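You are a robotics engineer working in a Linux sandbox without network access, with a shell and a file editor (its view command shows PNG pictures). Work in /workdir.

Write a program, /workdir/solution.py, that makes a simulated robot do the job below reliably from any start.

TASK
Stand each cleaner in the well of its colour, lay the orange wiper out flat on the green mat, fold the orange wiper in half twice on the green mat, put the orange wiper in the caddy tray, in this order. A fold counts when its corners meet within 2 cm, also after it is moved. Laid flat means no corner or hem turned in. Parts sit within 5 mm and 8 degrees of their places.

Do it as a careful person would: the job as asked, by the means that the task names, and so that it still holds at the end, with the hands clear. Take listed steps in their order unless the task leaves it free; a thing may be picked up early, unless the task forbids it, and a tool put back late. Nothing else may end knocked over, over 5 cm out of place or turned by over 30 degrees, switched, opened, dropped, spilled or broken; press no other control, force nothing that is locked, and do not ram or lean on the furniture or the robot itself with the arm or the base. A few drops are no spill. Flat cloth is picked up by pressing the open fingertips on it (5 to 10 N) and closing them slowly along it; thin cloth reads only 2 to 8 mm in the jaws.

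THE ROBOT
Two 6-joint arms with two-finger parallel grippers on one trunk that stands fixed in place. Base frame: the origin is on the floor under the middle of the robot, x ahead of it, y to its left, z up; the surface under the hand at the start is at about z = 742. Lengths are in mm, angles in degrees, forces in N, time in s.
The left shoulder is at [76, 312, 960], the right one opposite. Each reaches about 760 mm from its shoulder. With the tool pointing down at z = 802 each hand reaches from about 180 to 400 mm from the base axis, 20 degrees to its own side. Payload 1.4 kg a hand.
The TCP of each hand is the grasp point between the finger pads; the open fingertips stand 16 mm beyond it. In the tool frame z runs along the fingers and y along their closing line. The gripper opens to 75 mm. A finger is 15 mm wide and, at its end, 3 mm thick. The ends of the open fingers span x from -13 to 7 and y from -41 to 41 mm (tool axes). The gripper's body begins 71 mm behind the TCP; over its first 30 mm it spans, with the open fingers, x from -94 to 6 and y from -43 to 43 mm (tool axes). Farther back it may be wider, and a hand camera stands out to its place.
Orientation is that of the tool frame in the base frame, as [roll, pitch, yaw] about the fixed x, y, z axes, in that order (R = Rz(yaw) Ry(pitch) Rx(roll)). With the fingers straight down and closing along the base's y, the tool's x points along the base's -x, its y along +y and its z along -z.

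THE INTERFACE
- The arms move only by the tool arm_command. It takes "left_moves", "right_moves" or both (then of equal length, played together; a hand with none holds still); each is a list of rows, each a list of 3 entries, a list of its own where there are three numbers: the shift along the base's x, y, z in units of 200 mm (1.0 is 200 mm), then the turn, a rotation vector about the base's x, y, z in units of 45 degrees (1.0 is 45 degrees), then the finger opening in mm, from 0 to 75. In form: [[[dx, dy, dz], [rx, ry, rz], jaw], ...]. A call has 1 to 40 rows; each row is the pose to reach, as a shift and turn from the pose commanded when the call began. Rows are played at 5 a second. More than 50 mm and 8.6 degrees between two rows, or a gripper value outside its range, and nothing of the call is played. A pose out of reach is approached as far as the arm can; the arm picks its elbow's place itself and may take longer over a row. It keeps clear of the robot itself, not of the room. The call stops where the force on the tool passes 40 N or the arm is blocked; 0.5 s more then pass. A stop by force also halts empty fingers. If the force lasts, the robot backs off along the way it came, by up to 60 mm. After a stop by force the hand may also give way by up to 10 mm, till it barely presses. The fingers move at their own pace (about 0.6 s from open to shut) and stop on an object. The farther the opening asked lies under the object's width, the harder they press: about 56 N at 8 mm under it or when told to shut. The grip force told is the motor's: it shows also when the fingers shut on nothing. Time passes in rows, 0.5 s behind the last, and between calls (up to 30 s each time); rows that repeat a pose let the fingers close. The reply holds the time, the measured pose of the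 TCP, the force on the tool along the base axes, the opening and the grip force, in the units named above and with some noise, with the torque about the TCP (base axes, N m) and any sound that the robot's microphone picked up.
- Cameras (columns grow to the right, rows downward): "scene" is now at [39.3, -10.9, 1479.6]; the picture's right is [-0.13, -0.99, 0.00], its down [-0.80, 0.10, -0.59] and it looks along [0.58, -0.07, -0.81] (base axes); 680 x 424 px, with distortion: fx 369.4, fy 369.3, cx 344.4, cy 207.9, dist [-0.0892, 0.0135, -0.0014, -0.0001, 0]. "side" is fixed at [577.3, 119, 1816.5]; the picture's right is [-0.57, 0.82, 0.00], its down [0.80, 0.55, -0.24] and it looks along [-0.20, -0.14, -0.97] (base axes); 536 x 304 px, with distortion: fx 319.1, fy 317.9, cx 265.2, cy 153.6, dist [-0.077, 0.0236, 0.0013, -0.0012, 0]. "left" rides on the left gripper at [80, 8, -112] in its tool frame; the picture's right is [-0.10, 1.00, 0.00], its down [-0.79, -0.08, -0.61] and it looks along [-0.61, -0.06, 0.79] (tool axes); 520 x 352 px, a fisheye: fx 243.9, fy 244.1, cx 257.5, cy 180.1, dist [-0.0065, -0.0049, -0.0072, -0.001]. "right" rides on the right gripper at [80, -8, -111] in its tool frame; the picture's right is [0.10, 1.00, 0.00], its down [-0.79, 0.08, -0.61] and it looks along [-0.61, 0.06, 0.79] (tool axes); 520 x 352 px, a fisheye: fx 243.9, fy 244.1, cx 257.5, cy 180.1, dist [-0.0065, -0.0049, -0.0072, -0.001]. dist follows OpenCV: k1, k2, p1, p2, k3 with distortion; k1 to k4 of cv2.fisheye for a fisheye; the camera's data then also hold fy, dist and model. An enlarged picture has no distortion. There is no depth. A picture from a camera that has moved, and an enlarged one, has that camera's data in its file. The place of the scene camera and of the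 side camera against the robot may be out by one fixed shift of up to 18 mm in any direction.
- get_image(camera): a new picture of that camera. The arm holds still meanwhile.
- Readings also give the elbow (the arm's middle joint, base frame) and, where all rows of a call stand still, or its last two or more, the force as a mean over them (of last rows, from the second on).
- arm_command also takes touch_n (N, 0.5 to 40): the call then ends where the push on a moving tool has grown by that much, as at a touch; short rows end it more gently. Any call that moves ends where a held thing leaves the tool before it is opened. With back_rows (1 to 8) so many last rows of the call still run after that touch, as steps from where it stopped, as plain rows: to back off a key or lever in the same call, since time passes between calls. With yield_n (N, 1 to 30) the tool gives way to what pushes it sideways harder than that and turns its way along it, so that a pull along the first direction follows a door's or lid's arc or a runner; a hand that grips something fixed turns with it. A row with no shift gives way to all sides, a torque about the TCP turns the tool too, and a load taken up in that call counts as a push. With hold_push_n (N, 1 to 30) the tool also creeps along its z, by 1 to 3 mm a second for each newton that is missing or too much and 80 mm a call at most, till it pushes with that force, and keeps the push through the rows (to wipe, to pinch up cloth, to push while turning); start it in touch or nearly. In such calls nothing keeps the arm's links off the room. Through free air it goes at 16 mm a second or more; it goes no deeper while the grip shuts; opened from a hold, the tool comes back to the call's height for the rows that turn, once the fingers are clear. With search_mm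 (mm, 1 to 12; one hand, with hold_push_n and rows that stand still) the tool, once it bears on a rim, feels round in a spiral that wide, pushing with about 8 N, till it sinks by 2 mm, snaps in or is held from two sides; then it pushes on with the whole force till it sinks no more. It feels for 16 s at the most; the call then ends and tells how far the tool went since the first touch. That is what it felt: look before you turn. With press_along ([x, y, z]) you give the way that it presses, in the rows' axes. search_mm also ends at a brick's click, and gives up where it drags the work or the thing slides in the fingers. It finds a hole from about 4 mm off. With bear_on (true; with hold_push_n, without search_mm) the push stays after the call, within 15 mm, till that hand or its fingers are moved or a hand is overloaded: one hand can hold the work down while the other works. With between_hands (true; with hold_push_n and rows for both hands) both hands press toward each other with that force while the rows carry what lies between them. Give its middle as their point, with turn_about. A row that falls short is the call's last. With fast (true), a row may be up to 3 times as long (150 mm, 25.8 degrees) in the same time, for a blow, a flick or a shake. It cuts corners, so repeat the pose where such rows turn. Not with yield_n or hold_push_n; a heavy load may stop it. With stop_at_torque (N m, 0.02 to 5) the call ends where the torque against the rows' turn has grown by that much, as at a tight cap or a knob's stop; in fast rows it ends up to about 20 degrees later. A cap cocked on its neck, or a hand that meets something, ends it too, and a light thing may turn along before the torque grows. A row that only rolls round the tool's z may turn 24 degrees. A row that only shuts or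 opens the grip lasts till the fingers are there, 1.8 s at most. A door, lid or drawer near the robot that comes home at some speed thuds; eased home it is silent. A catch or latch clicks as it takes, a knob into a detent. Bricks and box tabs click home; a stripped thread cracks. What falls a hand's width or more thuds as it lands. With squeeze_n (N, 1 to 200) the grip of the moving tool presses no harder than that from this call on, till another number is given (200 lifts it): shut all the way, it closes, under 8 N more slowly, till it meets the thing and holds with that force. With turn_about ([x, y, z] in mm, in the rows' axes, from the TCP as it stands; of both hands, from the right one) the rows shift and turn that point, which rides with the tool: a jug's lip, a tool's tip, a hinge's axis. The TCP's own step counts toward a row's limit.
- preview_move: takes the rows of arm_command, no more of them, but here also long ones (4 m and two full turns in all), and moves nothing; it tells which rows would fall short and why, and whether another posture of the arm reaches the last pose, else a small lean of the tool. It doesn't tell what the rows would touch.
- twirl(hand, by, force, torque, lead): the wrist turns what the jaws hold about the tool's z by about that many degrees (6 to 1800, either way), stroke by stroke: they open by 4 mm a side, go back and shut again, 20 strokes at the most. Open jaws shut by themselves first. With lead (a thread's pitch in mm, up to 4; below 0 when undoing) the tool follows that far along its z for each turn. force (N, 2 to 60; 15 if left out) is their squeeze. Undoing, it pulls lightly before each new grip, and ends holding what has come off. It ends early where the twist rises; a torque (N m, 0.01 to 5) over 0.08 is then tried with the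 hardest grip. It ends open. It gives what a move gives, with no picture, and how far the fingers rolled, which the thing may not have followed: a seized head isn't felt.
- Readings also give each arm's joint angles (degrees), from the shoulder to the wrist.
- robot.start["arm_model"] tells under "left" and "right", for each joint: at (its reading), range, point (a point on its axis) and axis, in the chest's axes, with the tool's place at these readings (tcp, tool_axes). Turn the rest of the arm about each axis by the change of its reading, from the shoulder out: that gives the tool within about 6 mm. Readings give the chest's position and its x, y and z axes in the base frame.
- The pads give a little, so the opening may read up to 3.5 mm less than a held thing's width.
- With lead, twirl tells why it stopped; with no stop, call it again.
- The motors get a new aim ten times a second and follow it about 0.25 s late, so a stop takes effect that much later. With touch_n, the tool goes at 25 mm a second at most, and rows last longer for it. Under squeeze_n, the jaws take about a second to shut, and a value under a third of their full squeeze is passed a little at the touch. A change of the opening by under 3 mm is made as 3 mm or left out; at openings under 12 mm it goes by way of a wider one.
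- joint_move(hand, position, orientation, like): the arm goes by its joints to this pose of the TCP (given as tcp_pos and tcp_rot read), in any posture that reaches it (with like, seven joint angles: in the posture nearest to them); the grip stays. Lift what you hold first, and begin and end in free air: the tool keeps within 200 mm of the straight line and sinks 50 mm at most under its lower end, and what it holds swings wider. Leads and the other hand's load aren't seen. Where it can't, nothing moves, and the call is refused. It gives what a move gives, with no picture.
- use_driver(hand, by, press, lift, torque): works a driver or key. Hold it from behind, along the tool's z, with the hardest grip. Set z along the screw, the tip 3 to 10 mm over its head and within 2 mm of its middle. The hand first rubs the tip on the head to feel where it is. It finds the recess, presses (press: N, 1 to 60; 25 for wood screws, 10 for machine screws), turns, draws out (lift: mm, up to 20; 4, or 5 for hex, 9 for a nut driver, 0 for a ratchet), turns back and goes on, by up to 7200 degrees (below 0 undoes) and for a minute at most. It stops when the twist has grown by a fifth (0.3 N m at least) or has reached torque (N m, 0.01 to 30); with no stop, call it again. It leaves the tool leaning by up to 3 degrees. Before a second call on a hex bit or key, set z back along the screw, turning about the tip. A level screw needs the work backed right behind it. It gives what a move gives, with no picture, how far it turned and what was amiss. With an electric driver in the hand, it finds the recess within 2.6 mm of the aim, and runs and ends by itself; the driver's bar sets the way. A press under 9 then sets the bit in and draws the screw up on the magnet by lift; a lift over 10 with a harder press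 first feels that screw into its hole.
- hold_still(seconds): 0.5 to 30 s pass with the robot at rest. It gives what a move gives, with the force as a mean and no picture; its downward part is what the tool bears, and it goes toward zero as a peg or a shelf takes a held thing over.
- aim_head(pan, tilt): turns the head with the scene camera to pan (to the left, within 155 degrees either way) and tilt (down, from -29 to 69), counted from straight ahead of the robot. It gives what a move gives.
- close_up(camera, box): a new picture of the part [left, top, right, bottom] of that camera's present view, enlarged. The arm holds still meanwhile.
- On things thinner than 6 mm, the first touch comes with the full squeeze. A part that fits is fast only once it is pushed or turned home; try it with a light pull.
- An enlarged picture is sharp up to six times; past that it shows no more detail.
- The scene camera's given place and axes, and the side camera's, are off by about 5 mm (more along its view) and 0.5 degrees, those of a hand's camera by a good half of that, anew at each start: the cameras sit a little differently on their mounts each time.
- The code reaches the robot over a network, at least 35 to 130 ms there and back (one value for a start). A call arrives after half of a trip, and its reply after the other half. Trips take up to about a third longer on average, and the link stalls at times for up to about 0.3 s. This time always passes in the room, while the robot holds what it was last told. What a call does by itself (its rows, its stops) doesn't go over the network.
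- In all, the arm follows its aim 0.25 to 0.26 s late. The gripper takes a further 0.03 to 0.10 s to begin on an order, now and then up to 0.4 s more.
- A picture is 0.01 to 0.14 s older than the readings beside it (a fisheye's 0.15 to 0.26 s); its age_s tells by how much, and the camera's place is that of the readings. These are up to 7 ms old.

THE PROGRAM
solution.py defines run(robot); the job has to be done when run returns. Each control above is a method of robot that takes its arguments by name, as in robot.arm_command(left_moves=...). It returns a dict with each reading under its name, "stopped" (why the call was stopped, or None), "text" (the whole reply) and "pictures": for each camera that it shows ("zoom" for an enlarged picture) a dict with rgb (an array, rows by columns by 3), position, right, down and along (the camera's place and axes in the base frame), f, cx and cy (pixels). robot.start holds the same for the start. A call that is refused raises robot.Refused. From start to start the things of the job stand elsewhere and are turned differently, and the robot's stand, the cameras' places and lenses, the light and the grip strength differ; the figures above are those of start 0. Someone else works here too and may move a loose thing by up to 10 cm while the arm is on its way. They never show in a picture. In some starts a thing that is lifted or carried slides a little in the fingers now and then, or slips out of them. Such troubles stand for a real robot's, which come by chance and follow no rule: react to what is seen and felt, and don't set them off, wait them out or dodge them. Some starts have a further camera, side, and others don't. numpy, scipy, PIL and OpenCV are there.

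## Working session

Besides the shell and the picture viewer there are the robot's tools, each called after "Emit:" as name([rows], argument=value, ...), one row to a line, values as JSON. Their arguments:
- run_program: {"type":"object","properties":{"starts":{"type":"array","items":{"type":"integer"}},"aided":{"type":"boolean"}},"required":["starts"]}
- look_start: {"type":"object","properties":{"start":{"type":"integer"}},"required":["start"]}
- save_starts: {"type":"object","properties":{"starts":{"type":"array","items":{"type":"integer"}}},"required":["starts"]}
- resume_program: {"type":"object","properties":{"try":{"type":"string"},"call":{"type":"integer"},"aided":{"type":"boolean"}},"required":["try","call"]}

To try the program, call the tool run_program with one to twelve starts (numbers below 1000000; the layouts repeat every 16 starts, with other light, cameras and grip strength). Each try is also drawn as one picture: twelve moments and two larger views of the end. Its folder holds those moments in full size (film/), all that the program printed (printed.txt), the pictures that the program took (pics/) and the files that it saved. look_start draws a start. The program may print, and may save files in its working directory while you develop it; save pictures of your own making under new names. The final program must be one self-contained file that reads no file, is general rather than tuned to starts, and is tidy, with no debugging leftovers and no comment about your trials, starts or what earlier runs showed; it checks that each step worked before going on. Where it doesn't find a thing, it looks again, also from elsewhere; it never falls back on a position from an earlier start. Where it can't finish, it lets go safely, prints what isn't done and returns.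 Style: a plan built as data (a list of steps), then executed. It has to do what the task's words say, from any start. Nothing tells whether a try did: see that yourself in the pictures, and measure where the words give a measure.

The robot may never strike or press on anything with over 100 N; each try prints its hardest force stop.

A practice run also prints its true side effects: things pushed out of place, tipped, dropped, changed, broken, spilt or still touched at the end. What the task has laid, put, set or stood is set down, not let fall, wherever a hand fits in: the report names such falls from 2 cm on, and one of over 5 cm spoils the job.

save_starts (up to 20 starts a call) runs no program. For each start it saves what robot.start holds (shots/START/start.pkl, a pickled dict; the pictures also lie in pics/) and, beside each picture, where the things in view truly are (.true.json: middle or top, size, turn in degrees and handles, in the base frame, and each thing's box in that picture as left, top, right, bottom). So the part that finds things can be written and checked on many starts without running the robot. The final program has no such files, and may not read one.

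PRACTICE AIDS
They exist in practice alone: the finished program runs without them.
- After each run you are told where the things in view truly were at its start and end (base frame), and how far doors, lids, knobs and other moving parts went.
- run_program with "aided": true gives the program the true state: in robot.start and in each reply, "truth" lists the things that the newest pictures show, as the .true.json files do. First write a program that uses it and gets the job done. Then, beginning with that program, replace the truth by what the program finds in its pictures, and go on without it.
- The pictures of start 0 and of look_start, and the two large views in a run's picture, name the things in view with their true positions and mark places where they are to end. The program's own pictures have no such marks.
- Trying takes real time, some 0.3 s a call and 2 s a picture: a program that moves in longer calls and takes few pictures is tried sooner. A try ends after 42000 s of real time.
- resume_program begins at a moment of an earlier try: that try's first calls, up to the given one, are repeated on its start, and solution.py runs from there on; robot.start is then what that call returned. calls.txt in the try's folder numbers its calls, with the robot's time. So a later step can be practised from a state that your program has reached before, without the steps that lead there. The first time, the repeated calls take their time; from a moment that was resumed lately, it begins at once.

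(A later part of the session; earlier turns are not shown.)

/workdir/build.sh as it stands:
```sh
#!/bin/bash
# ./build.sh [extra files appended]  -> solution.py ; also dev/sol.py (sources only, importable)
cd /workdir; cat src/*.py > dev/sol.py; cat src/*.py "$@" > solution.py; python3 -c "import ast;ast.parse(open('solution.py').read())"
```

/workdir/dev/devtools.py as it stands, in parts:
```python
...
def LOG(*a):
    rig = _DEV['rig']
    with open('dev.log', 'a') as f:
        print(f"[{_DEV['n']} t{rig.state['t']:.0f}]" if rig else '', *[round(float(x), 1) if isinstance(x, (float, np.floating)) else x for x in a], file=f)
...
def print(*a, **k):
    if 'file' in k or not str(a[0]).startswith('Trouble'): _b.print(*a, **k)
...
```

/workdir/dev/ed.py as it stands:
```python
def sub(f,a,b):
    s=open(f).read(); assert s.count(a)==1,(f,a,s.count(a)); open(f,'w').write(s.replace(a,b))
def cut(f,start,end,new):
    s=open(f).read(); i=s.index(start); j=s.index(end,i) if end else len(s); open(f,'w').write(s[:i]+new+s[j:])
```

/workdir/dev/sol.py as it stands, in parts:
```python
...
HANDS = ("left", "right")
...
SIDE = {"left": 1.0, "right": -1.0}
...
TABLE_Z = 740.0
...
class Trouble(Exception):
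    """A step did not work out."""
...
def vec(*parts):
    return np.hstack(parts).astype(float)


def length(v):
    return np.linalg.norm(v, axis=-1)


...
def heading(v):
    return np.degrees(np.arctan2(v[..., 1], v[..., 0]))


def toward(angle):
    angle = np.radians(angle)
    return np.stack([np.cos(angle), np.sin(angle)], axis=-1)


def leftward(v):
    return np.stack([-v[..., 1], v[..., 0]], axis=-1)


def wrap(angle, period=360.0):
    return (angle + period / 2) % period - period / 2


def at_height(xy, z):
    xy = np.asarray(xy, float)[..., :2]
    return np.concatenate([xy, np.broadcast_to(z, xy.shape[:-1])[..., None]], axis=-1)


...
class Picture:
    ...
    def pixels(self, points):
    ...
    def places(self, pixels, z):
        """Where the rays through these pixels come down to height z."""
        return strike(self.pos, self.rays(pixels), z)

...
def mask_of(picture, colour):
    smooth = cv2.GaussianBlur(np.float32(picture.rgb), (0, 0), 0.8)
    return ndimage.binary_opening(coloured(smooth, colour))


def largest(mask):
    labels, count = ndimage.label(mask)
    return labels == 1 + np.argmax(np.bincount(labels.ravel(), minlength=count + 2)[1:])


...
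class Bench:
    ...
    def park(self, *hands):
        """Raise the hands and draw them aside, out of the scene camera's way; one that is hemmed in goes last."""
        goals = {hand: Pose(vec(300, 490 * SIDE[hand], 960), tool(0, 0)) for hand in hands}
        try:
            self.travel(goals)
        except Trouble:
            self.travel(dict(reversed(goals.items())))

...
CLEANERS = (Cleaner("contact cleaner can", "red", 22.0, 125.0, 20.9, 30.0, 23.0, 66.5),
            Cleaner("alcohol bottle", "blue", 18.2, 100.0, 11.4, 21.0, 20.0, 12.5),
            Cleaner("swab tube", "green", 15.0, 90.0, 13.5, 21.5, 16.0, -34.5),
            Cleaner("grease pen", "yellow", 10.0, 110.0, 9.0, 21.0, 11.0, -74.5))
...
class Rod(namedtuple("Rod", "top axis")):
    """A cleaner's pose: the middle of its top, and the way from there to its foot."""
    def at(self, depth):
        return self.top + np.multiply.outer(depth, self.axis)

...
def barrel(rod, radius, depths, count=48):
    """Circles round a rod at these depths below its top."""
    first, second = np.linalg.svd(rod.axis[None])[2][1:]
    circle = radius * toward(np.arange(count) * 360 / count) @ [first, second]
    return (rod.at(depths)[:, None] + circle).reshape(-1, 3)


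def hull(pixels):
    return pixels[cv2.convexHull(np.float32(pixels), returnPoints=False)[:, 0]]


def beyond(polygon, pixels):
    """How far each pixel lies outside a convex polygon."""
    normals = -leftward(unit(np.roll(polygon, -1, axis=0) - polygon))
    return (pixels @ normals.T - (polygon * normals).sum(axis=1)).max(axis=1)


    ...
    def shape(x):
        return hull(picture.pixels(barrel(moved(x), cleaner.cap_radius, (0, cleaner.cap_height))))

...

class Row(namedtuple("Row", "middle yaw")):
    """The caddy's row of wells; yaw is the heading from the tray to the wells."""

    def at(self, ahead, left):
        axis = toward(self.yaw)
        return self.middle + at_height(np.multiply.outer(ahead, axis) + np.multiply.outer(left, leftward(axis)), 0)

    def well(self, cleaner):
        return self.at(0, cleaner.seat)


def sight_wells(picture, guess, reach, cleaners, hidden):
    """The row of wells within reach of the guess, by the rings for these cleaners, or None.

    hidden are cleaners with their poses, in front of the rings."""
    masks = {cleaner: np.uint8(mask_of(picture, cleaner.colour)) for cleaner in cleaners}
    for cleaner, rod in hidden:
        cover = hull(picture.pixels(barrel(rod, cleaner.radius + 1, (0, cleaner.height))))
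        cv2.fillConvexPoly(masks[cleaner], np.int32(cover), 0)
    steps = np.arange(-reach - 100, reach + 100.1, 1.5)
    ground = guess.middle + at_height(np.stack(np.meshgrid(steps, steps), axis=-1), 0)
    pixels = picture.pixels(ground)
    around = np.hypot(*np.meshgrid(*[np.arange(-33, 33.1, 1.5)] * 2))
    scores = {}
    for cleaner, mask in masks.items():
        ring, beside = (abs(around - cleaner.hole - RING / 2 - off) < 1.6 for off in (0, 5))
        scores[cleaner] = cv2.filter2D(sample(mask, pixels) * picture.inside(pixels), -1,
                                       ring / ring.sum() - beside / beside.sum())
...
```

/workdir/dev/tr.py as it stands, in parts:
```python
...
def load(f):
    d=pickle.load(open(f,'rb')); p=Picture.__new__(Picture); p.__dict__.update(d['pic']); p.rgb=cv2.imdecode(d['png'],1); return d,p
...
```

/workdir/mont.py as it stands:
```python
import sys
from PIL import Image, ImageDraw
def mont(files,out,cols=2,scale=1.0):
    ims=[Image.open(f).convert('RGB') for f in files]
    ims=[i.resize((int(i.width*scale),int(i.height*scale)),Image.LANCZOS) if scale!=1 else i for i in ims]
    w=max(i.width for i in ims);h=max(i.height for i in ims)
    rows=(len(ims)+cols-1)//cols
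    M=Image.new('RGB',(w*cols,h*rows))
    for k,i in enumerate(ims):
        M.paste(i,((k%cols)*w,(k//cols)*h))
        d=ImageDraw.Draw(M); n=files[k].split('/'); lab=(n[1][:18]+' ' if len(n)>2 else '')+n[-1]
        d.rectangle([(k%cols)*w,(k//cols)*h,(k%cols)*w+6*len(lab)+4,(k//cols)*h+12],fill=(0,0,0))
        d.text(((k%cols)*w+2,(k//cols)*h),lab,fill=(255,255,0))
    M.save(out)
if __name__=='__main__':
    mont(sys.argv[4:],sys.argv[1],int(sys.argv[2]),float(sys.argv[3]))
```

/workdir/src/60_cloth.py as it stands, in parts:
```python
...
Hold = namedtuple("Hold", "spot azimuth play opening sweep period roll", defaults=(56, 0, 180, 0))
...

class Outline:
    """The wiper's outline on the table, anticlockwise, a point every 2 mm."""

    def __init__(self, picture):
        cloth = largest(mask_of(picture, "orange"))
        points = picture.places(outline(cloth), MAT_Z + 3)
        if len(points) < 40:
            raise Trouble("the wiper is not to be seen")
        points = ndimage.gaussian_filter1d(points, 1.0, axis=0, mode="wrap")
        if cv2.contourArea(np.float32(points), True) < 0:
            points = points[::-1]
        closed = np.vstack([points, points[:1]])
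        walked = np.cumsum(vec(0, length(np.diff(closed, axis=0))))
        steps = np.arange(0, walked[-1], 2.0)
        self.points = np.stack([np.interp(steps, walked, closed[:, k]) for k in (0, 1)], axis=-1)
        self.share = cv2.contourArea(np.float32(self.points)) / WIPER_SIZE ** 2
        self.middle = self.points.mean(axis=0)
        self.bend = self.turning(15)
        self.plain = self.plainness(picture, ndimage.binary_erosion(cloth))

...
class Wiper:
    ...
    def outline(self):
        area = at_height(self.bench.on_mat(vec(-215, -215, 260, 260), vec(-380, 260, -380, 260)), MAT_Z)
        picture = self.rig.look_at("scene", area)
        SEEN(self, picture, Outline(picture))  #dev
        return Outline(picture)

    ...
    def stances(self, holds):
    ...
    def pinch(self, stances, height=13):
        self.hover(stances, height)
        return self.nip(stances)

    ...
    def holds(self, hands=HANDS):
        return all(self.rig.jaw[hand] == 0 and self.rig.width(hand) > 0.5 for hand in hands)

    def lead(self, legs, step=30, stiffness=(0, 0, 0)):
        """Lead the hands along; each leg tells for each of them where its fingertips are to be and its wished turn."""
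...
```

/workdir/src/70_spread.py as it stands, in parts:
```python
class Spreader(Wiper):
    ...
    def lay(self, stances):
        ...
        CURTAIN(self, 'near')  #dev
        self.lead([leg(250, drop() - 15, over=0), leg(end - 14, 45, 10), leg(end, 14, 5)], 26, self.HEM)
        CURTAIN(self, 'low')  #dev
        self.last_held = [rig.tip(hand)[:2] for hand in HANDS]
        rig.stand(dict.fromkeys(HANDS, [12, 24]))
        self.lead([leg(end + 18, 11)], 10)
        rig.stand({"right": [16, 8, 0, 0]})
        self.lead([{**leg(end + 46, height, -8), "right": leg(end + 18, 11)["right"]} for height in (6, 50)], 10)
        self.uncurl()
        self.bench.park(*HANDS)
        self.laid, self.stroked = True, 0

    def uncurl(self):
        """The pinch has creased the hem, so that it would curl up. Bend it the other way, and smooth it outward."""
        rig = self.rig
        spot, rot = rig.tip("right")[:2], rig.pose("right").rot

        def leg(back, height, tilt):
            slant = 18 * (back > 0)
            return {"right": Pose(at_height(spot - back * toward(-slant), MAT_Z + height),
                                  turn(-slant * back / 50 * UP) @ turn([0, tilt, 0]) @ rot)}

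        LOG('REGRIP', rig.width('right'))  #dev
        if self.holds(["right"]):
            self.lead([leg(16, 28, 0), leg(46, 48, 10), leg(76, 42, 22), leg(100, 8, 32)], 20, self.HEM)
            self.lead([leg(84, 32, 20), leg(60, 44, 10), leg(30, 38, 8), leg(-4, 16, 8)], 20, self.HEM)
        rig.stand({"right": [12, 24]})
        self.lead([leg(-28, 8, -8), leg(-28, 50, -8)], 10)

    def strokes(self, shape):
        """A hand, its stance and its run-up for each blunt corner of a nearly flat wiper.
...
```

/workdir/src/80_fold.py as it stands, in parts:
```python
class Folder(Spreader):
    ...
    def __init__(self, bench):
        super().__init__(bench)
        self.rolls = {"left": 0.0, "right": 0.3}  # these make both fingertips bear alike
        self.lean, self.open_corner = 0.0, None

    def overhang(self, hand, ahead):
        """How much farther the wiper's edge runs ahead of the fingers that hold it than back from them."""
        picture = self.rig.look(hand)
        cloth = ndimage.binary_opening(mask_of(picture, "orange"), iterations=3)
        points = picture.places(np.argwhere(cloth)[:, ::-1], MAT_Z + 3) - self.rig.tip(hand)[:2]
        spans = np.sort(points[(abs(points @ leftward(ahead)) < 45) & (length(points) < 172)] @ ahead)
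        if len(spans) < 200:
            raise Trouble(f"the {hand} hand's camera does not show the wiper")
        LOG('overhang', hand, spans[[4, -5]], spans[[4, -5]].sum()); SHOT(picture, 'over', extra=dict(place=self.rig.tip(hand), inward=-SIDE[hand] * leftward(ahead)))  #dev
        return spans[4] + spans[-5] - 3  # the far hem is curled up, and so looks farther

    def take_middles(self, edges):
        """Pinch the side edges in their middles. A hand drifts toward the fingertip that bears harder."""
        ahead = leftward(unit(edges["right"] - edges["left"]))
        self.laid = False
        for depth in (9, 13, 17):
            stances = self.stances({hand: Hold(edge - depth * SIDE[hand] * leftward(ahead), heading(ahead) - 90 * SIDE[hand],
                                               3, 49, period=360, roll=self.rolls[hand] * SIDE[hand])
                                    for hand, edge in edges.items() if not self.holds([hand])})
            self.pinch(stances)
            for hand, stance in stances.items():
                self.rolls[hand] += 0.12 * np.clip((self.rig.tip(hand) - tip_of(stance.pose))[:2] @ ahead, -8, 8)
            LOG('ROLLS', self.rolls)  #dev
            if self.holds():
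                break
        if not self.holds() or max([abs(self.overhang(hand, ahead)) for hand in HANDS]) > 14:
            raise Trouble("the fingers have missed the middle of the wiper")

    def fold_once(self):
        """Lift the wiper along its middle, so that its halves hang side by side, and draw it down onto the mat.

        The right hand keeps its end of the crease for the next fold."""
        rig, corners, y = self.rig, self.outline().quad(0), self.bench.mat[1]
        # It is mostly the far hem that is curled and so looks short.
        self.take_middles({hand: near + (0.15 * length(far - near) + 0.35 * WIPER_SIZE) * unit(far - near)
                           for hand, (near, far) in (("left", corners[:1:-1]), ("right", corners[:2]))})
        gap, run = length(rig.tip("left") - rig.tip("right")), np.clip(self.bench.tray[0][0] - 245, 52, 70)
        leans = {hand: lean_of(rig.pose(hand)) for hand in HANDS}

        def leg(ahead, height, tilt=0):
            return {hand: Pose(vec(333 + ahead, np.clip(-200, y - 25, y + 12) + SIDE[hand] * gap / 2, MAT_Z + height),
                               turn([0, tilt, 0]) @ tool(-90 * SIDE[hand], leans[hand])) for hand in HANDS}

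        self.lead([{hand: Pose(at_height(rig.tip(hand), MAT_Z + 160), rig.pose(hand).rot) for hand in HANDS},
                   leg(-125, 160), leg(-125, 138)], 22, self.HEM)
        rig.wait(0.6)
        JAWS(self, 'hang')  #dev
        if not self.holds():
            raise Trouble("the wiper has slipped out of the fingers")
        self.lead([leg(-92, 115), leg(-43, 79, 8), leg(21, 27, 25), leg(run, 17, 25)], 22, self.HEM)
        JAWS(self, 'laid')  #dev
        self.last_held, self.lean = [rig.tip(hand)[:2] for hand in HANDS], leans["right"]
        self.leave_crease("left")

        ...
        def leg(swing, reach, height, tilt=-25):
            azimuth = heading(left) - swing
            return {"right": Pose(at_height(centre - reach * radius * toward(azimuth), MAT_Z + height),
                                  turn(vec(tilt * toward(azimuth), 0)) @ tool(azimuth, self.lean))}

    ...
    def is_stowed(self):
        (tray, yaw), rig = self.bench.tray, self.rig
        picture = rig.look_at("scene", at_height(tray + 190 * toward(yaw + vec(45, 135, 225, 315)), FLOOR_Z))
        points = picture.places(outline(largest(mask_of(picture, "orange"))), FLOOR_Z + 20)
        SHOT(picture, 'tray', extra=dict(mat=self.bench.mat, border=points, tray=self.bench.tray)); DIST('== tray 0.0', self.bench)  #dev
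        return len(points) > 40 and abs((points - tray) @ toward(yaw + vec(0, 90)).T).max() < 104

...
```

```bash
cd /workdir && cat src/30_vision.py src/40_bench.py; tail -n +151 dev/devtools.py; cat dev/setup.py dev/expF.py
```

```text
# ------------------------------------------------------------------- seeing

# Hue from, hue to, least saturation and least brightness.
COLOURS = {"mat": (80, 185, 0.12, 0.14), "orange": (15, 36, 0.5, 0.14), "red": (-15, 15, 0.6, 0.14),
           "blue": (195, 235, 0.45, 0.14), "green": (105, 160, 0.48, 0.14), "yellow": (35.5, 58, 0.52, 0.26)}


def hsv(rgb):
    shape = rgb.shape
    return cv2.cvtColor(np.float32(rgb).reshape(-1, 1, 3) / 255, cv2.COLOR_RGB2HSV).reshape(shape)


def coloured(rgb, colour):
    low, high, saturation, brightness = COLOURS[colour]
    hue, sat, value = np.moveaxis(hsv(rgb), -1, 0)
    return (abs(wrap(hue - (low + high) / 2)) < (high - low) / 2) & (sat > saturation) & (value > brightness)


def mask_of(picture, colour):
    smooth = cv2.GaussianBlur(np.float32(picture.rgb), (0, 0), 0.8)
    return ndimage.binary_opening(coloured(smooth, colour))


def largest(mask):
    labels, count = ndimage.label(mask)
    return labels == 1 + np.argmax(np.bincount(labels.ravel(), minlength=count + 2)[1:])


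def outline(mask):
    contours = cv2.findContours(np.uint8(mask), cv2.RETR_EXTERNAL, cv2.CHAIN_APPROX_NONE)[0]
    return max(contours, key=len)[:, 0].astype(float) if contours else np.zeros((0, 2))


def mat_border(picture):
    """Pixels on the line between the mat and the bare table."""
    border = outline(largest(mask_of(picture, "mat")))
    if len(border) < 100:
        return border[:0]
    normal = leftward(unit(np.roll(border, -3, axis=0) - np.roll(border, 3, axis=0)))
    across = border[:, None] + normal[:, None] * np.arange(-4, 4.1, 0.25)[:, None]
    rgb = sample(picture.rgb, across)
    grey = rgb.mean(axis=-1)
    dark, light = grey[:, :4].mean(axis=1), grey[:, -4:].mean(axis=1)
    good = (light > dark + 35) & (rgb[:, -1, 2] > 0.72 * light) & picture.inside(border, 5)
    share = np.clip((grey - dark[:, None]) / np.maximum(light - dark, 1)[:, None], 0, 1)
    return (border + normal * (4.125 - 0.25 * share.sum(axis=1))[:, None])[good]


def mat_misfit(origin, rays, centre, yaw):
    """By what angle, in mrad, each ray misses the border of the mat."""
    place = strike(origin, rays, MAT_Z)
    offset, axis = place - centre, toward(yaw)
    miss = np.maximum(abs(offset @ axis), abs(offset @ leftward(axis))) - MAT_SIZE / 2
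    return 1000 * miss / length(at_height(place, MAT_Z) - origin)


def robust_fit(misses, start, scales, prior=lambda x: (), weight=1.0):
    """Least squares in which misses beyond each of the scales in turn count less and less."""
    def residuals(x, scale):
        miss = misses(x)
        return vec(weight * scale * np.sign(miss) * np.sqrt(np.log1p((miss / scale) ** 2)), prior(x))

    for scale in scales:
        start = optimize.least_squares(residuals, start, args=(scale,), x_scale="jac", max_nfev=40).x
    return start


def finger_end(brightness, near):
    """The pixel place of the topmost point of the dark finger that ends near this pixel."""
    grid = near + np.stack(np.meshgrid(np.arange(-22, 22.1, 0.25), np.arange(-20, 32.1, 0.25)), axis=-1)
    patch = sample(brightness, grid)
    dark = np.percentile(patch, 6)
    finger = largest(patch < dark + 0.35 * (np.percentile(patch, 55) - dark))
    return grid[finger][:12].mean(axis=0)


# ---------------------------------------------------------------- the bench

class Bench:
    """What is known about the things on the table, and safe ways among them."""

    TILTS = [at_height(tilt * toward(way), 0) for tilt in (0, 5, 10, 15, 21, 28, 35, 42, 50, 58, 66, 75, 85)
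             for way in np.arange(0, 360, 20 if tilt else 360)]
    SWIVELS = np.outer((-70, -50, -35, -20, -10, 0, 10, 20, 35, 50, 70), UP)
    BENDS = (turn(TILTS)[:, None] @ turn(SWIVELS)).reshape(-1, 3, 3)
    BEND_TURNS = turn_between(np.eye(3), BENDS)
    BEND_COST = np.hypot(length(TILTS)[:, None], 1.3 * length(SWIVELS)).ravel()

    # Other people's things, from the middle of the mat: how far ahead and to the left, half the size, and the top.
    NEIGHBOURS = {"test box": (315, 890, (150, 400), 850), "contactor": (315, 960, (170, 400), 925),
                  "test chart": (350, 890, (110, 400), 1400), "shirts": (14, -800, (135, 405), 825)}

    def __init__(self, rig):
        self.rig = rig
        self.mat, self.mat_yaw, self.tray = None, 0.0, None
        self.things, self.untrue = dict(ROBOT_BODY), list(HANDS)

    def on_mat(self, ahead, left):
        axis = toward(self.mat_yaw)
        return self.mat + np.multiply.outer(ahead, axis) + np.multiply.outer(left, leftward(axis))

    def obstacles(self, but=()):
        return [thing for name, thing in self.things.items() if name not in but]

    def cheapest(self, hand, poses, cost, body, walls=(), gap=12.0, after=None):
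        """Of an array of poses, the one of least cost and risk that leaves a gap from body to everything, or None.

        The gap has to be there also on the way from the pose before."""
        order, best = np.argsort(cost)[:np.isfinite(cost).sum()], (np.inf, None)
        for part in np.split(order, np.arange(8, len(order), 48)):
            if not len(part) or cost[part[0]] >= best[0]:
                break
            some = Pose(poses.pos[part], poses.rot[part])
            way = [some] if after is None else [between(after, some, share) for share in (0.3, 0.55, 0.8, 1)]
            arm = self.rig.arms[hand]
            clear = np.min([arm.clearance(pose, body, self.obstacles()) for pose in way], axis=0)
            least = np.min([clear, clearance(some, body[body[:, 2] < -35], [TABLE])]
                           + [arm.clearance(some, body, [wall]) for wall in walls], axis=0)
            total = np.where(least > gap, cost[part] + 1.5 * np.maximum(26 - clear, 0), np.inf)
            if total.min() < best[0]:
                best = total.min(), Pose(*(field[np.argmin(total)] for field in some))
        return best[1]

    def aloft(self, hand, tip, rot, room=9.0, walls=(), opening=20, after=None, stiffness=(0, 0, 0)):
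        """A pose with the fingertips at a point, turned from rot, and from the pose before, as little as can be.

        stiffness adds to the cost of turning about each of the tool's axes."""
        poses = tip_pose(tip, self.BENDS @ rot)
        cost = (self.BEND_COST + 15 * np.maximum(room - self.rig.arms[hand].room(poses), 0)
                + abs(self.BEND_TURNS @ rot) @ stiffness)
        if after is not None:
            cost = cost + 0.7 * length(turn_between(after.rot, poses.rot))
        cost[cost > cost.min() + 120] = np.inf
        choice = functools.partial(self.cheapest, hand, poses, cost, gripper_points(opening))
        pose = choice(walls, 12, after) or choice(walls, 4, after) or choice((), 4, after) or choice((), 8)
        if pose is None:
            raise Trouble(f"the {hand} hand has no room at {np.round(tip)}")
        return pose

    def risk(self, arm, poses, body, but):
        """How little room each of an array of poses leaves to the things on the table."""
        return np.maximum(28 - arm.clearance(poses, body, self.obstacles(but)), 0) ** 2

    def way_up(self, hand, pose, height, body, but):
        """The pose at a height to which a straight way from this pose is the safest, and its risk."""
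        arm, rise = self.rig.arms[hand], height - tip_of(pose)[2]
        if rise <= 0:
            return pose, 0.0
        shifts = at_height([back * toward(arm.bearing(pose.pos) + 180 + swerve) for swerve in (0, -45, 45)
                            for back in (0, 30, 60, 100, 140, 190, 240, -40, -80)], rise)
        ways = Pose(pose.pos + shifts[:, None] * np.linspace(0.125, 1, 8)[:, None], pose.rot)
        reached = arm.room(ways).min(axis=1) > min(arm.room(pose), 5) - 1
        if not reached.any():
            return self.aloft(hand, at_height(tip_of(pose), height), pose.rot, 4), 300.0
        risk = (self.risk(arm, Pose(ways.pos[reached], pose.rot), body, but).sum(axis=1)
                + 0.3 * length(shifts[reached, :2]))
        return shifted(pose, shifts[reached][np.argmin(risk)]), risk.min()

    def route(self, hand, goal, load=(), but=()):
        """Waypoints that lead up, across and down to the goal, clear of everything."""
        arm, now = self.rig.arms[hand], self.rig.pose(hand)
        body = np.vstack([gripper_points(60), *load])
        best = np.inf, None
        for height in range(820, 1011, 20):
            (first, up), (last, down) = (self.way_up(hand, pose, height, body, but) for pose in (now, goal))
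            for draw in (0, 35, 70, 115, 170):
                across = arm.swing_to(first, last, draw)
                way = stacked(across[:-1])
                lacks = np.maximum([30 - clearance(way, body, [TABLE]), 5 * (3 - arm.room(way))], 0) ** 2
                risk = 2 * (self.risk(arm, way, body, but).sum() + lacks.sum()) + up + down + height - 820 + draw / 2
                if risk < best[0]:
                    best = risk, [first] + across + [goal]
                if best[0] <= height - 800 + draw / 2:
                    break
            if best[0] <= height - 800:
                break
        return best[1]

    def travel(self, goals, jaws=None):
        """Bring the hands to their goals, one after the other."""
        rig = self.rig
        for hand, goal in goals.items():
            other, things = rig.pose(OTHER[hand]), self.things
            self.things = {**things, **dict(enumerate(rig.arms[OTHER[hand]].limbs(other))),
                           "other hand": Cloud(placed(other, gripper_points(rig.jaw[OTHER[hand]])))}
            route, self.things = self.route(hand, goal), things
            rig.move({hand: route}, jaws=jaws)

    def park(self, *hands):
        """Raise the hands and draw them aside, out of the scene camera's way; one that is hemmed in goes last."""
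        goals = {hand: Pose(vec(300, 490 * SIDE[hand], 960), tool(0, 0)) for hand in hands}
        try:
            self.travel(goals)
        except Trouble:
            self.travel(dict(reversed(goals.items())))

    def stand_back(self):
        self.park(*HANDS)

    def find_mat(self):
        """Turn the head to the mat, find its place and level the scene camera on it."""
        rig = self.rig
        self.stand_back()
        picture = Picture(rig.lenses["scene"])
        for pan in (None, 0, -35, 35):
            if pan is not None:
                rig.call("aim_head", pan=pan, tilt=58)
                picture = rig.look("scene")
            border = mat_border(picture)
            if len(border) > 100:
                break
        else:
            raise Trouble("the green mat is not to be seen")
        rough = np.median(picture.places(border, MAT_Z), axis=0)
        rig.call("aim_head", pan=float(heading(rough + [100, 100])), tilt=58)
        picture = rig.look("scene")
        rays = picture.rays(mat_border(picture))
        centre, _, yaw = cv2.minAreaRect(np.float32(strike(picture.pos, rays, MAT_Z)))

        def misses(x):
            return mat_misfit(picture.pos + UP * x[3], rays @ turn(vec(x[4:], 0)).T, x[:2], x[2])

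        x = robust_fit(misses, vec(centre, wrap(yaw, 90), 0, 0, 0), (20, 1.5), lambda x: vec(x[3] / 30, x[4:] * 3))
        if np.median(abs(misses(x))) > 1.5:
            raise Trouble("the green mat does not have the outline it should")
        self.mat, self.mat_yaw = x[:2], x[2]
        rig.scene_error = Pose(UP * x[3], turn(vec(x[4:], 0)))
        for name, (ahead, left, half, top) in self.NEIGHBOURS.items():
            self.things[name] = Block(self.on_mat(ahead, left), self.mat_yaw, half, TABLE_Z, top)

    def true_arm(self, hand):
        """Find how far a hand lies from its readings, by its camera's views of the mat and of its own fingers."""
        rig, arm, views, brightness = self.rig, self.rig.arms[hand], [], 0
        for swerve, lean, height in ((55, 25, 930), (35, -5, 990), (5, 32, 935), (-10, 0, 930),
                                     (-35, 25, 990), (-60, 0, 950)):
            azimuth = arm.bearing(self.mat) + swerve * SIDE[hand]
            back = min((height - 640) * np.tan(np.radians(lean + 24)) - 90, 160)
            spot = self.mat - back * toward(azimuth)
            spot[0] = np.clip(spot[0], 270 + lean, 450)
            self.travel({hand: self.aloft(hand, at_height(spot, height), tool(azimuth, lean))}, {hand: 75})
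            picture = Picture(rig.call("get_image", camera=hand)["pictures"][hand])
            brightness = np.maximum(brightness, picture.rgb.max(axis=-1))
            border = mat_border(picture)[::3]
            if len(border) > 40:
                views.append((rig.reading(hand), rig.mount(hand, picture), picture.rays(border) @ picture.rot))
        if len(views) < 3:
            raise Trouble(f"the {hand} hand's camera does not show the mat")
        picture.pos, picture.rot = mount = rig.mount(hand, picture)
        ends = np.array([vec(5, side * (rig.width(hand) / 2 + 2.5), 16) for side in (-1, 1)])
        seen = np.array([finger_end(brightness, near) for near in picture.pixels(ends)])
        KEEP('calib_' + hand, dict(views=views, brightness=brightness, picture=picture.__dict__, ends=ends, seen=seen, mat=self.mat, yaw=self.mat_yaw))

        def misses(x):
            arm.errors = Arm.USUAL_ERRORS + x * Arm.ERROR_SPREAD
            cameras = [(arm.camera(read, mount), rays) for read, mount, rays in views]
            return vec(*[mat_misfit(eye.pos, rays @ eye.rot.T, self.mat, self.mat_yaw) for eye, rays in cameras])

        def prior(x):
            errors = x * Arm.ERROR_SPREAD
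            picture.pos, picture.rot = mount.pos + errors[14:], turn(errors[11:14]) @ mount.rot
            return vec(x, (picture.pixels(ends) - seen).ravel() / 0.7)

        x = robust_fit(misses, np.zeros(len(Arm.ERROR_SPREAD)), (60, 15, 4), prior, weight=1 / 12)
        LOG(hand, len(views), 'errors', x, np.median(abs(misses(x))))
        if np.median(abs(misses(x))) > 4:
            raise Trouble(f"the {hand} hand's pictures do not agree with its readings")
        self.park(hand)

    def true_arms(self):
        for hand in list(self.untrue):
            self.true_arm(hand)
            self.untrue.remove(hand)
CFG.update(low=11, forth=[(84, 32, 20), (60, 44, 10), (30, 38, 8), (-4, 16, 8)], wide=49, limit=700)
CFG.update(long=6, limit=800)
import builtins as _b
def print(*a, **k):
    if 'file' in k or not str(a[0]).startswith('Trouble'): _b.print(*a, **k)
CFG.update(limit=900)

def furnish(bench):
    for name, (ahead, left, half, top) in bench.NEIGHBOURS.items(): bench.things[name] = Block(bench.on_mat(ahead, left), 0, half, TABLE_Z, top)
    for c in CLEANERS: bench.things['seat ' + c.name] = Post(bench.on_mat(64, 327 + c.seat), c.radius, 744 + c.height)
    bench.things.pop('caddy', None); bench.tray = bench.on_mat(-66, 325), 0
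    for name, (ahead, left, half, top) in Caddy.PARTS.items(): bench.things[name] = Block(bench.on_mat(64 + ahead, 327 + left), 0, half, TABLE_Z, top)

def setup(robot):
    rig = Rig(robot); bench = Bench(rig); w = Wiper(bench)
    if 'green mat' not in _DEV.get('truth', {}):
        for t in robot.start.get('truth', []): _DEV.setdefault('truth', {})[t['name']] = t
    bench.park(*HANDS); bench.find_mat(); LOG('mat', bench.mat, bench.mat_yaw, rig.scene_error.pos, TRUTH('green mat')['top'])
    d = bench.mat - TRUTH('green mat')['top'][:2]
    furnish(bench)
    for n in ('contact cleaner can', 'alcohol bottle', 'swab tube', 'grease pen'):
        t = TRUTH(n)
        if t: bench.things[n] = Post(vec(t['centre'][:2]) + d, t['size'][0] / 2, t['foot_top_z'][1])
    for h in HANDS: bench.true_arm(h)
    save(rig, bench)
    return rig, bench, w

def save(rig, bench):
    _pickle.dump(dict(errors={h: rig.arms[h].errors for h in HANDS}, scene=tuple(rig.scene_error), mat=bench.mat, yaw=bench.mat_yaw, things={k: (type(v).__name__, tuple(v)) for k, v in bench.things.items()}, truth=_DEV['truth']), open('state.pkl', 'wb'))

def restore(robot, folder):
    for cam in ('scene', 'left', 'right'):
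        r = robot.get_image(camera=cam); robot.start.setdefault('pictures', {})[cam] = r['pictures'][cam]
        robot.start.update({k: v for k, v in r.items() if k != 'pictures'})
    rig = Rig(robot); bench = Bench(rig); w = Wiper(bench); s = _pickle.load(open(folder + '/state.pkl', 'rb'))
    for h in HANDS: rig.arms[h].errors = s['errors'][h]
    rig.scene_error = Pose(*s['scene']); bench.mat, bench.mat_yaw = s['mat'], s['yaw']; _DEV['truth'] = s['truth']; _DEV['rig'] = rig
    bench.things = {k: globals()[n](*v) for k, (n, v) in s['things'].items()}; furnish(bench)
    return rig, bench, w

def run(robot):
    try: run2(robot)
    except Trouble as e:
        LOG('TROUBLE', e)
        for h in HANDS: HAND(h, 'end')
    except Exception:
        import traceback; LOG('CRASH', traceback.format_exc()); print('CRASH')

_BEGIN = BEGIN
def BEGIN(step):
    n = step.action.__name__
    if n == 'spread' and 'limit' not in _DEV:
        bench = step.action.__self__.bench; _DEV['limit'] = bench.rig.state['t'] + CFG['limit']; _DEV['bench'] = bench; save(bench.rig, bench); LOG('SEATED')
    _BEGIN(step)

def run2(robot):
    for t in robot.start.get('truth', []): _DEV.setdefault('truth', {})[t['name']] = t
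    _DEV.setdefault('truth', {})
    LOG('LEFT', [s.name for s in execute(plan(Rig(robot)))])
```

```bash
cd /workdir/dev && sed -n 1,14p tr.py && cat > t1.py <<'EOF'
from tr import load
from sol import *
import glob
for f in ['../runs/100_start192/my/069_half.pkl','../runs/100_start192/my/086_half.pkl']+glob.glob('../runs/100_start1[89][0-6]/my/*_drag.pkl')[:6]:
    d,p=load(f) if isinstance(load(f)[0],dict) else load(f)[::-1]
    m=largest(mask_of(p,'orange')); v=p.rgb.max(-1); 
    print(f[-28:],np.median(v[m]),np.percentile(v[m],[0.5,1,2,4,8])/np.median(v[m]))
EOF
python t1.py
```

```text
import sys,glob,pickle,cv2,numpy as np
from sol import *
def load(f):
    d=pickle.load(open(f,'rb')); p=Picture.__new__(Picture); p.__dict__.update(d['pic']); p.rgb=cv2.imdecode(d['png'],1); return d,p
if __name__=='__main__':
    ims=[]
    for f in sys.argv[2:]:
        d,p=load(f); m=largest(mask_of(p,'orange')); im=p.rgb.copy(); cv2.polylines(im,[np.int32(outline(m))],True,(0,0,255),1); ims.append(cv2.resize(im,(520,340)))
    n=int(sys.argv[1]); ims+=[0*ims[0]]*(-len(ims)%n)
    cv2.imwrite('../v/m.png',np.vstack([np.hstack(ims[i:i+n]) for i in range(0,len(ims),n)])[...,::-1])
100_start192/my/069_half.pkl 253.0 [0.15019763 0.15810277 0.17786561 0.23715415 0.7312253 ]
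100_start192/my/086_half.pkl 253.0 [0.15019763 0.15810277 0.18181818 0.23715415 0.77470356]
100_start191/my/040_drag.pkl 178.0 [0.24719101 0.29775281 0.38764045 0.50561798 0.62921348]
100_start191/my/041_drag.pkl 193.0 [0.33678756 0.37823834 0.50259067 0.68911917 0.80310881]
100_start185/my/040_drag.pkl 181.0 [0.31491713 0.35359116 0.40331492 0.45856354 0.60773481]
100_start192/my/044_drag.pkl 253.0 [0.40711462 0.45849802 0.54150198 0.65612648 0.77865613]
100_start184/my/077_drag.pkl 195.0 [0.49230769 0.52820513 0.56410256 0.65641026 0.81538462]
100_start184/my/082_drag.pkl 185.0 [0.36905405 0.42702703 0.51351351 0.58918919 0.67567568]
```

```bash
cd /workdir && cat > dev/e1.py <<'EOF'
from ed import *
f='src/60_cloth.py'
sub(f,'''class Outline:
''','''def wiper_in(picture):
    """The wiper's pixels, without the dim glow that it casts on a hand."""
    orange, brightness = mask_of(picture, "orange"), picture.rgb.max(axis=-1)
    return orange & (brightness > 0.35 * np.median(np.append(brightness[orange], 0)))


class Outline:
''')
sub(f,'cloth = largest(mask_of(picture, "orange"))','cloth = largest(wiper_in(picture))')
f='src/80_fold.py'
sub(f,'ndimage.binary_opening(mask_of(picture, "orange"), iterations=3)','ndimage.binary_opening(wiper_in(picture), iterations=3)')
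sub(f,'outline(largest(mask_of(picture, "orange")))','outline(largest(wiper_in(picture)))')
sub(f,'''        self.rolls = {"left": 0.0, "right": 0.3}  # these make both fingertips bear alike
''','''        self.aims = {"left": 0.0, "right": 0.0}
''')
sub(f,'''"""Pinch the side edges in their middles. A hand drifts toward the fingertip that bears harder."""''','''"""Pinch the side edges in their middles; a hand that misses aims better the next time."""''')
cut(f,'''            stances = self.stances({hand: Hold(edge - depth''','''    def fold_once''','''            if self.pinch(self.stances({
                    hand: Hold(edge + self.aims[hand] * ahead - depth * SIDE[hand] * leftward(ahead),
                               heading(ahead) - 90 * SIDE[hand], 3, 49, period=360, roll=-0.2 * (hand == "right"))
                    for hand, edge in edges.items() if not self.holds([hand])})):
                break
        if not self.holds():
            raise Trouble("the fingers have missed the wiper")
        overhangs = {hand: self.overhang(hand, ahead) for hand in HANDS}
        self.aims = {hand: np.clip(self.aims[hand] + 0.18 * np.clip(overhangs[hand], -25, 25), -8, 8) for hand in HANDS}
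        LOG('AIMS', self.aims)  #dev
        if max(map(abs, overhangs.values())) > 14:
            raise Trouble("the fingers have missed the middle of the wiper")

''')
f='src/70_spread.py'
sub(f,'''        self.uncurl()
        self.bench.park(*HANDS)
        self.laid, self.stroked = True, 0
''','''        uncurled = self.uncurl()
        self.bench.park(*HANDS)
        self.laid, self.stroked = uncurled, 0
''')
sub(f,'''        if self.holds(["right"]):
            self.lead([leg(16''','''        held = self.holds(["right"])
        if held:
            self.lead([leg(16''')
sub(f,'''        self.lead([leg(-28, 8, -8), leg(-28, 50, -8)], 10)
''','''        self.lead([leg(-28, 8, -8), leg(-28, 50, -8)], 10)
        return held
''')
EOF
cd /workdir && cat dev/ed.py && PYTHONPATH=dev python dev/e1.py; for r in 084_start139 099_start179 042_start11 016_start5 049_start16 050_start38; do ls runs/$r/my | grep -E "survey|trouble" | grep jpg | tail -1 | sed "s|^|runs/$r/my/|"; done > /tmp/l.txt; cat /tmp/l.txt; python mont.py v/m.png 3 0.8 $(cat /tmp/l.txt); grep -l "left the tool" runs/*/dev.log | wc -l
```

```text
def sub(f,a,b):
    s=open(f).read(); assert s.count(a)==1,(f,a,s.count(a)); open(f,'w').write(s.replace(a,b))
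def cut(f,start,end,new):
    s=open(f).read(); i=s.index(start); j=s.index(end,i) if end else len(s); open(f,'w').write(s[:i]+new+s[j:])
runs/084_start139/my/060_survey.jpg
runs/042_start11/my/078_trouble.jpg
runs/016_start5/my/042_trouble.jpg
runs/049_start16/my/045_survey.jpg
runs/050_start38/my/027_survey.jpg
175
```

View /workdir/v/m.png

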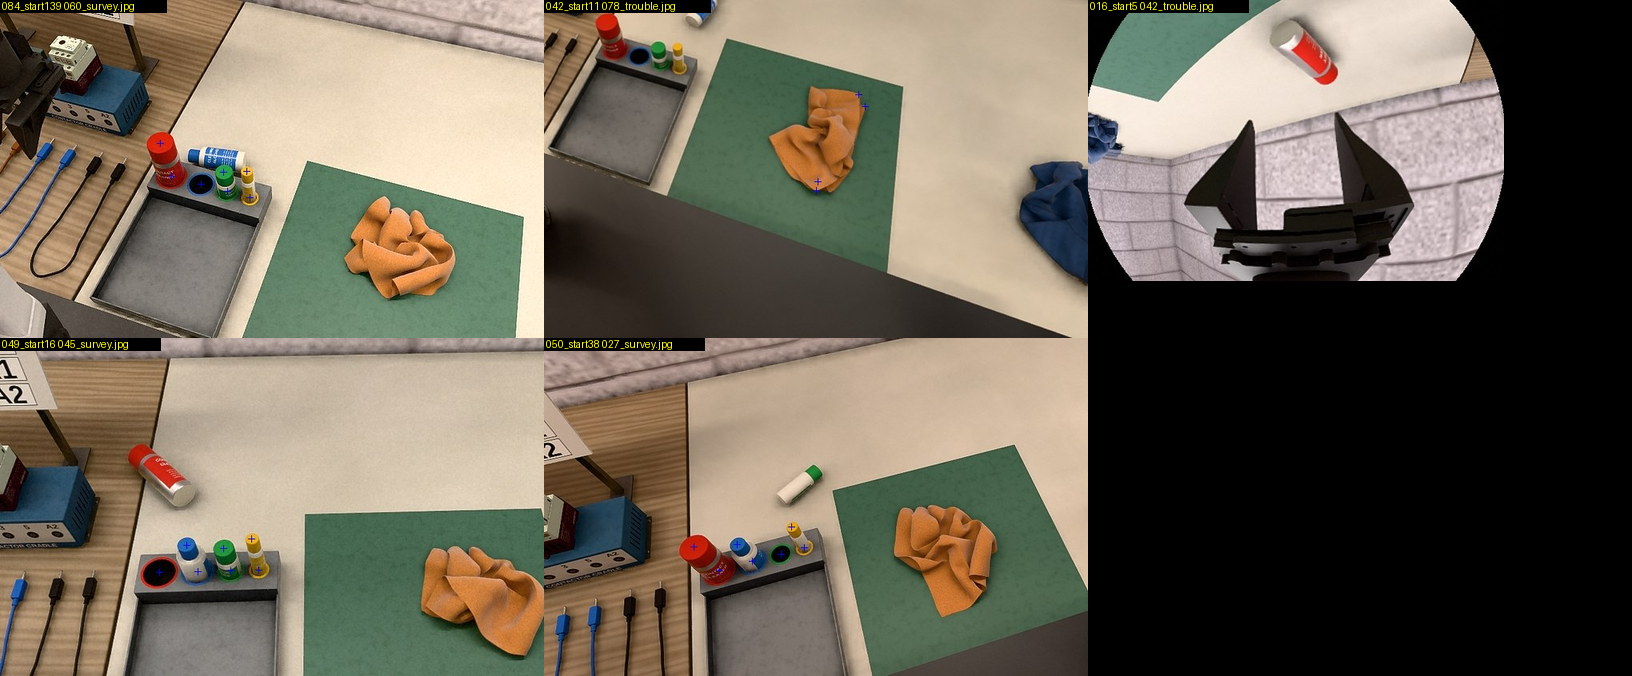

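```bash
cd /workdir && for r in 084_start139 042_start11 016_start5 049_start16 050_start38; do echo "== $r"; grep -nE "left the tool|TROUBLE|sound|thud|stop:" runs/$r/dev.log | head -5 | cut -c1-220; done; echo; for f in $(grep -l "order " runs/*/dev.log); do n=$(awk '/SEATED/{exit} /left the tool/{c++} END{print c+0}' $f); echo "$(echo $f | cut -d/ -f2) $n"; done | awk '{t++; if($2>0) print} END{print t" runs"}' | tr '\n' ';'
```

```text
== 084_start139
73:[118 t155]   stop: stopped in row 4 (left hand): the held thing left the tool; the commanded pose is now the measured one
74:[118 t155] TROUBLE a move ended early: stopped in row 4 (left hand): the held thing left the tool; the commanded pose is now the measured one
== 042_start11
74:[111 t180]   stop: stopped in row 7 (left hand): the held thing left the tool; the commanded pose is now the measured one
75:[111 t180]   text: heard: thud
76:[111 t180] TROUBLE a move ended early: stopped in row 7 (left hand): the held thing left the tool; the commanded pose is now the measured one
148:[210 t377] TROUBLE the fingers have missed the wiper
159:[223 t403] TROUBLE the fingers have missed the wiper
== 016_start5
78:[121 t183]   stop: stopped in row 8 (left hand): it sank and bears again, or is held from two sides; the commanded pose is now the measured one
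93:[139 t208]   stop: stopped in row 7 (left hand): the held thing left the tool; the commanded pose is now the measured one
94:[139 t208]   text: heard: thud
95:[139 t208] TROUBLE a move ended early: stopped in row 7 (left hand): the held thing left the tool; the commanded pose is now the measured one
104:[147 t219] TROUBLE the contact cleaner can is not where it was
== 049_start16
105:[149 t223]   stop: stopped in row 5 (left hand): the held thing left the tool; the commanded pose is now the measured one
106:[149 t223] TROUBLE a move ended early: stopped in row 5 (left hand): the held thing left the tool; the commanded pose is now the measured one
121:[165 t246]   stop: stopped in row 6 (left hand): the held thing left the tool; the commanded pose is now the measured one
122:[165 t246] TROUBLE a move ended early: stopped in row 6 (left hand): the held thing left the tool; the commanded pose is now the measured one
137:[182 t268]   stop: stopped in row 6 (left hand): the held thing left the tool; the commanded pose is now the measured one
== 050_start38
42:[76 t136]   stop: stopped in row 6 (left hand): the held thing left the tool; the commanded pose is now the measured one
43:[76 t136] TROUBLE a move ended early: stopped in row 6 (left hand): the held thing left the tool; the commanded pose is now the measured one
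125:[176 t308]   stop: stopped in row 5 (right hand): the held thing left the tool; the commanded pose is now the measured one
199:[269 t525]   stop: stopped in row 3 (right hand): the held thing left the tool; the commanded pose is now the measured one

016_start10 2;016_start5 2;017_start5 2;042_start1 2;042_start11 2;042_start8 2;049_start16 6;050_start34 2;050_start38 2;084_start139 2;90 runs;
```

```bash
cd /workdir && cp -r src old/src_100b && cat > dev/e2.py <<'EOF'
from ed import *
import re
f='src/50_cleaners.py'
sub(f,'''def beyond(polygon, pixels):''','''def silhouette(picture, rod, radius, depths):
    """A mask of the pixels that show a rod between two depths."""
    polygon = np.int32(np.round(hull(picture.pixels(barrel(rod, radius, depths)))))
    return cv2.fillConvexPoly(np.zeros(picture.rgb.shape[:2], np.uint8), polygon, 1) > 0


def beyond(polygon, pixels):''')
sub(f,'''        cover = hull(picture.pixels(barrel(rod, cleaner.radius + 1, (0, cleaner.height))))
        cv2.fillConvexPoly(masks[cleaner], np.int32(cover), 0)
''','''        masks[cleaner][silhouette(picture, rod, cleaner.radius + 1, (0, cleaner.height))] = 0
''')
sub(f,'''class Row(namedtuple''','''def sight_fallen(picture, cleaner, middle):
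    """The pose near a point that best explains a picture as one of a lying cleaner, after how well it does."""
    shade = cv2.GaussianBlur(np.log(np.float32(picture.rgb) + 12), (0, 0), 1.5)
    grain = length(middle - picture.pos) / picture.lens[0, 0]
    edges = np.tanh(np.hypot(*np.gradient(shade, grain, axis=(0, 1))).max(axis=-1) / 0.06)
    seen = np.fft.rfft2([mask_of(picture, cleaner.colour), edges])
    best = 0.0, None
    for axis in at_height(toward(np.arange(0, 360, 4)), 0):
        part = functools.partial(silhouette, picture, Rod(middle - cleaner.height / 2 * axis, axis))
        cap, body = part(cleaner.cap_radius, (0, cleaner.cap_height)), part(cleaner.radius, (cleaner.cap_height, cleaner.height))
        label = part(cleaner.radius + 1, (cleaner.cap_height + 8, cleaner.height))
        plain = part(cleaner.radius + 8, (-8, cleaner.height + 8)) & ~label & ~part(cleaner.cap_radius + 1, (-1, cleaner.cap_height))
        rim = body & ~part(cleaner.radius - 1.5, (cleaner.cap_height - 20, cleaner.height - 1.5))
        wanted = np.fft.rfft2([(1.0 * cap - plain) / max(cap.sum(), 1), rim / max(rim.sum(), 1)])
        votes = np.fft.irfft2((seen * wanted.conj()).sum(axis=0), cap.shape) / 2
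        if votes.max() > best[0]:
            shift = wrap(vec(*np.unravel_index(np.argmax(votes), votes.shape))[::-1], picture.size)
            place = vec(picture.places(picture.pixels(middle) + shift, middle[2]), middle[2])
            best = votes.max(), Rod(place - cleaner.height / 2 * axis, axis)
    return best


class Row(namedtuple''')
EOF
PYTHONPATH=dev python dev/e2.py && ./build.sh dev/devtools.py dev/setup.py dev/expF.py && cd dev && cat > t2.py <<'EOF'
from tr import load
from sol import *
import time
ims=[]
for f,k in [('084_start139/my/060_survey',1),('042_start11/my/023_survey',1),('016_start5/my/039_survey',0),('049_start16/my/045_survey',0),('050_start38/my/027_survey',2)]:
    d,p=load(f'../runs/{f}.pkl'); c=CLEANERS[k]; t=d['truth'][c.name]
    mid=vec(t['centre'][:2],TABLE_Z+c.radius)+[20,-15,0]
    # emulate a zoom
    px=p.pixels(mid); M=np.array([[2,0,340-2*px[0]],[0,2,212-2*px[1]]]); p.rgb=cv2.warpAffine(p.rgb,M,(680,424),borderMode=cv2.BORDER_REPLICATE); p.lens=np.vstack([M,[0,0,1]])@p.lens
    t0=time.time(); s,rod=sight_fallen(p,c,mid); print(f,round(s,2),rod.at(c.height/2)-t['centre'],heading(rod.axis),{k:v for k,v in t.items() if k in('turn','yaw','tilt')},round(time.time()-t0,1))
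    im=p.rgb.copy()
    for r,dd in ((c.cap_radius,(0,c.cap_height)),(c.radius,(c.cap_height,c.height))): cv2.polylines(im,[np.int32(hull(p.pixels(barrel(rod,r,dd))))],True,(255,0,255),1)
    ims.append(im[62:362,190:490])
cv2.imwrite('../v/m.png',np.hstack(ims)[...,::-1])
EOF
python t2.py
```

```text
084_start139/my/060_survey 0.74 [-9.40353939  8.7083867  -0.8       ] -80.00000000000003 {'yaw': 9.0, 'tilt': 90} 1.1
042_start11/my/023_survey 0.64 [ 1.84923167  1.41038561 -0.8       ] 164.0 {'yaw': 76.0, 'tilt': 90} 1.0
016_start5/my/039_survey 0.58 [-2.77114356 -5.4633215   0.        ] 180.0 {'yaw': 90.0, 'tilt': 90} 1.0
049_start16/my/045_survey 0.75 [-6.52162594  3.56613726  0.        ] -136.0 {'yaw': -47.0, 'tilt': 90} 1.0
050_start38/my/027_survey 0.75 [ 1.35344213 -2.31402921  0.        ] 119.99999999999999 {'yaw': 32.0, 'tilt': 90} 1.1
```

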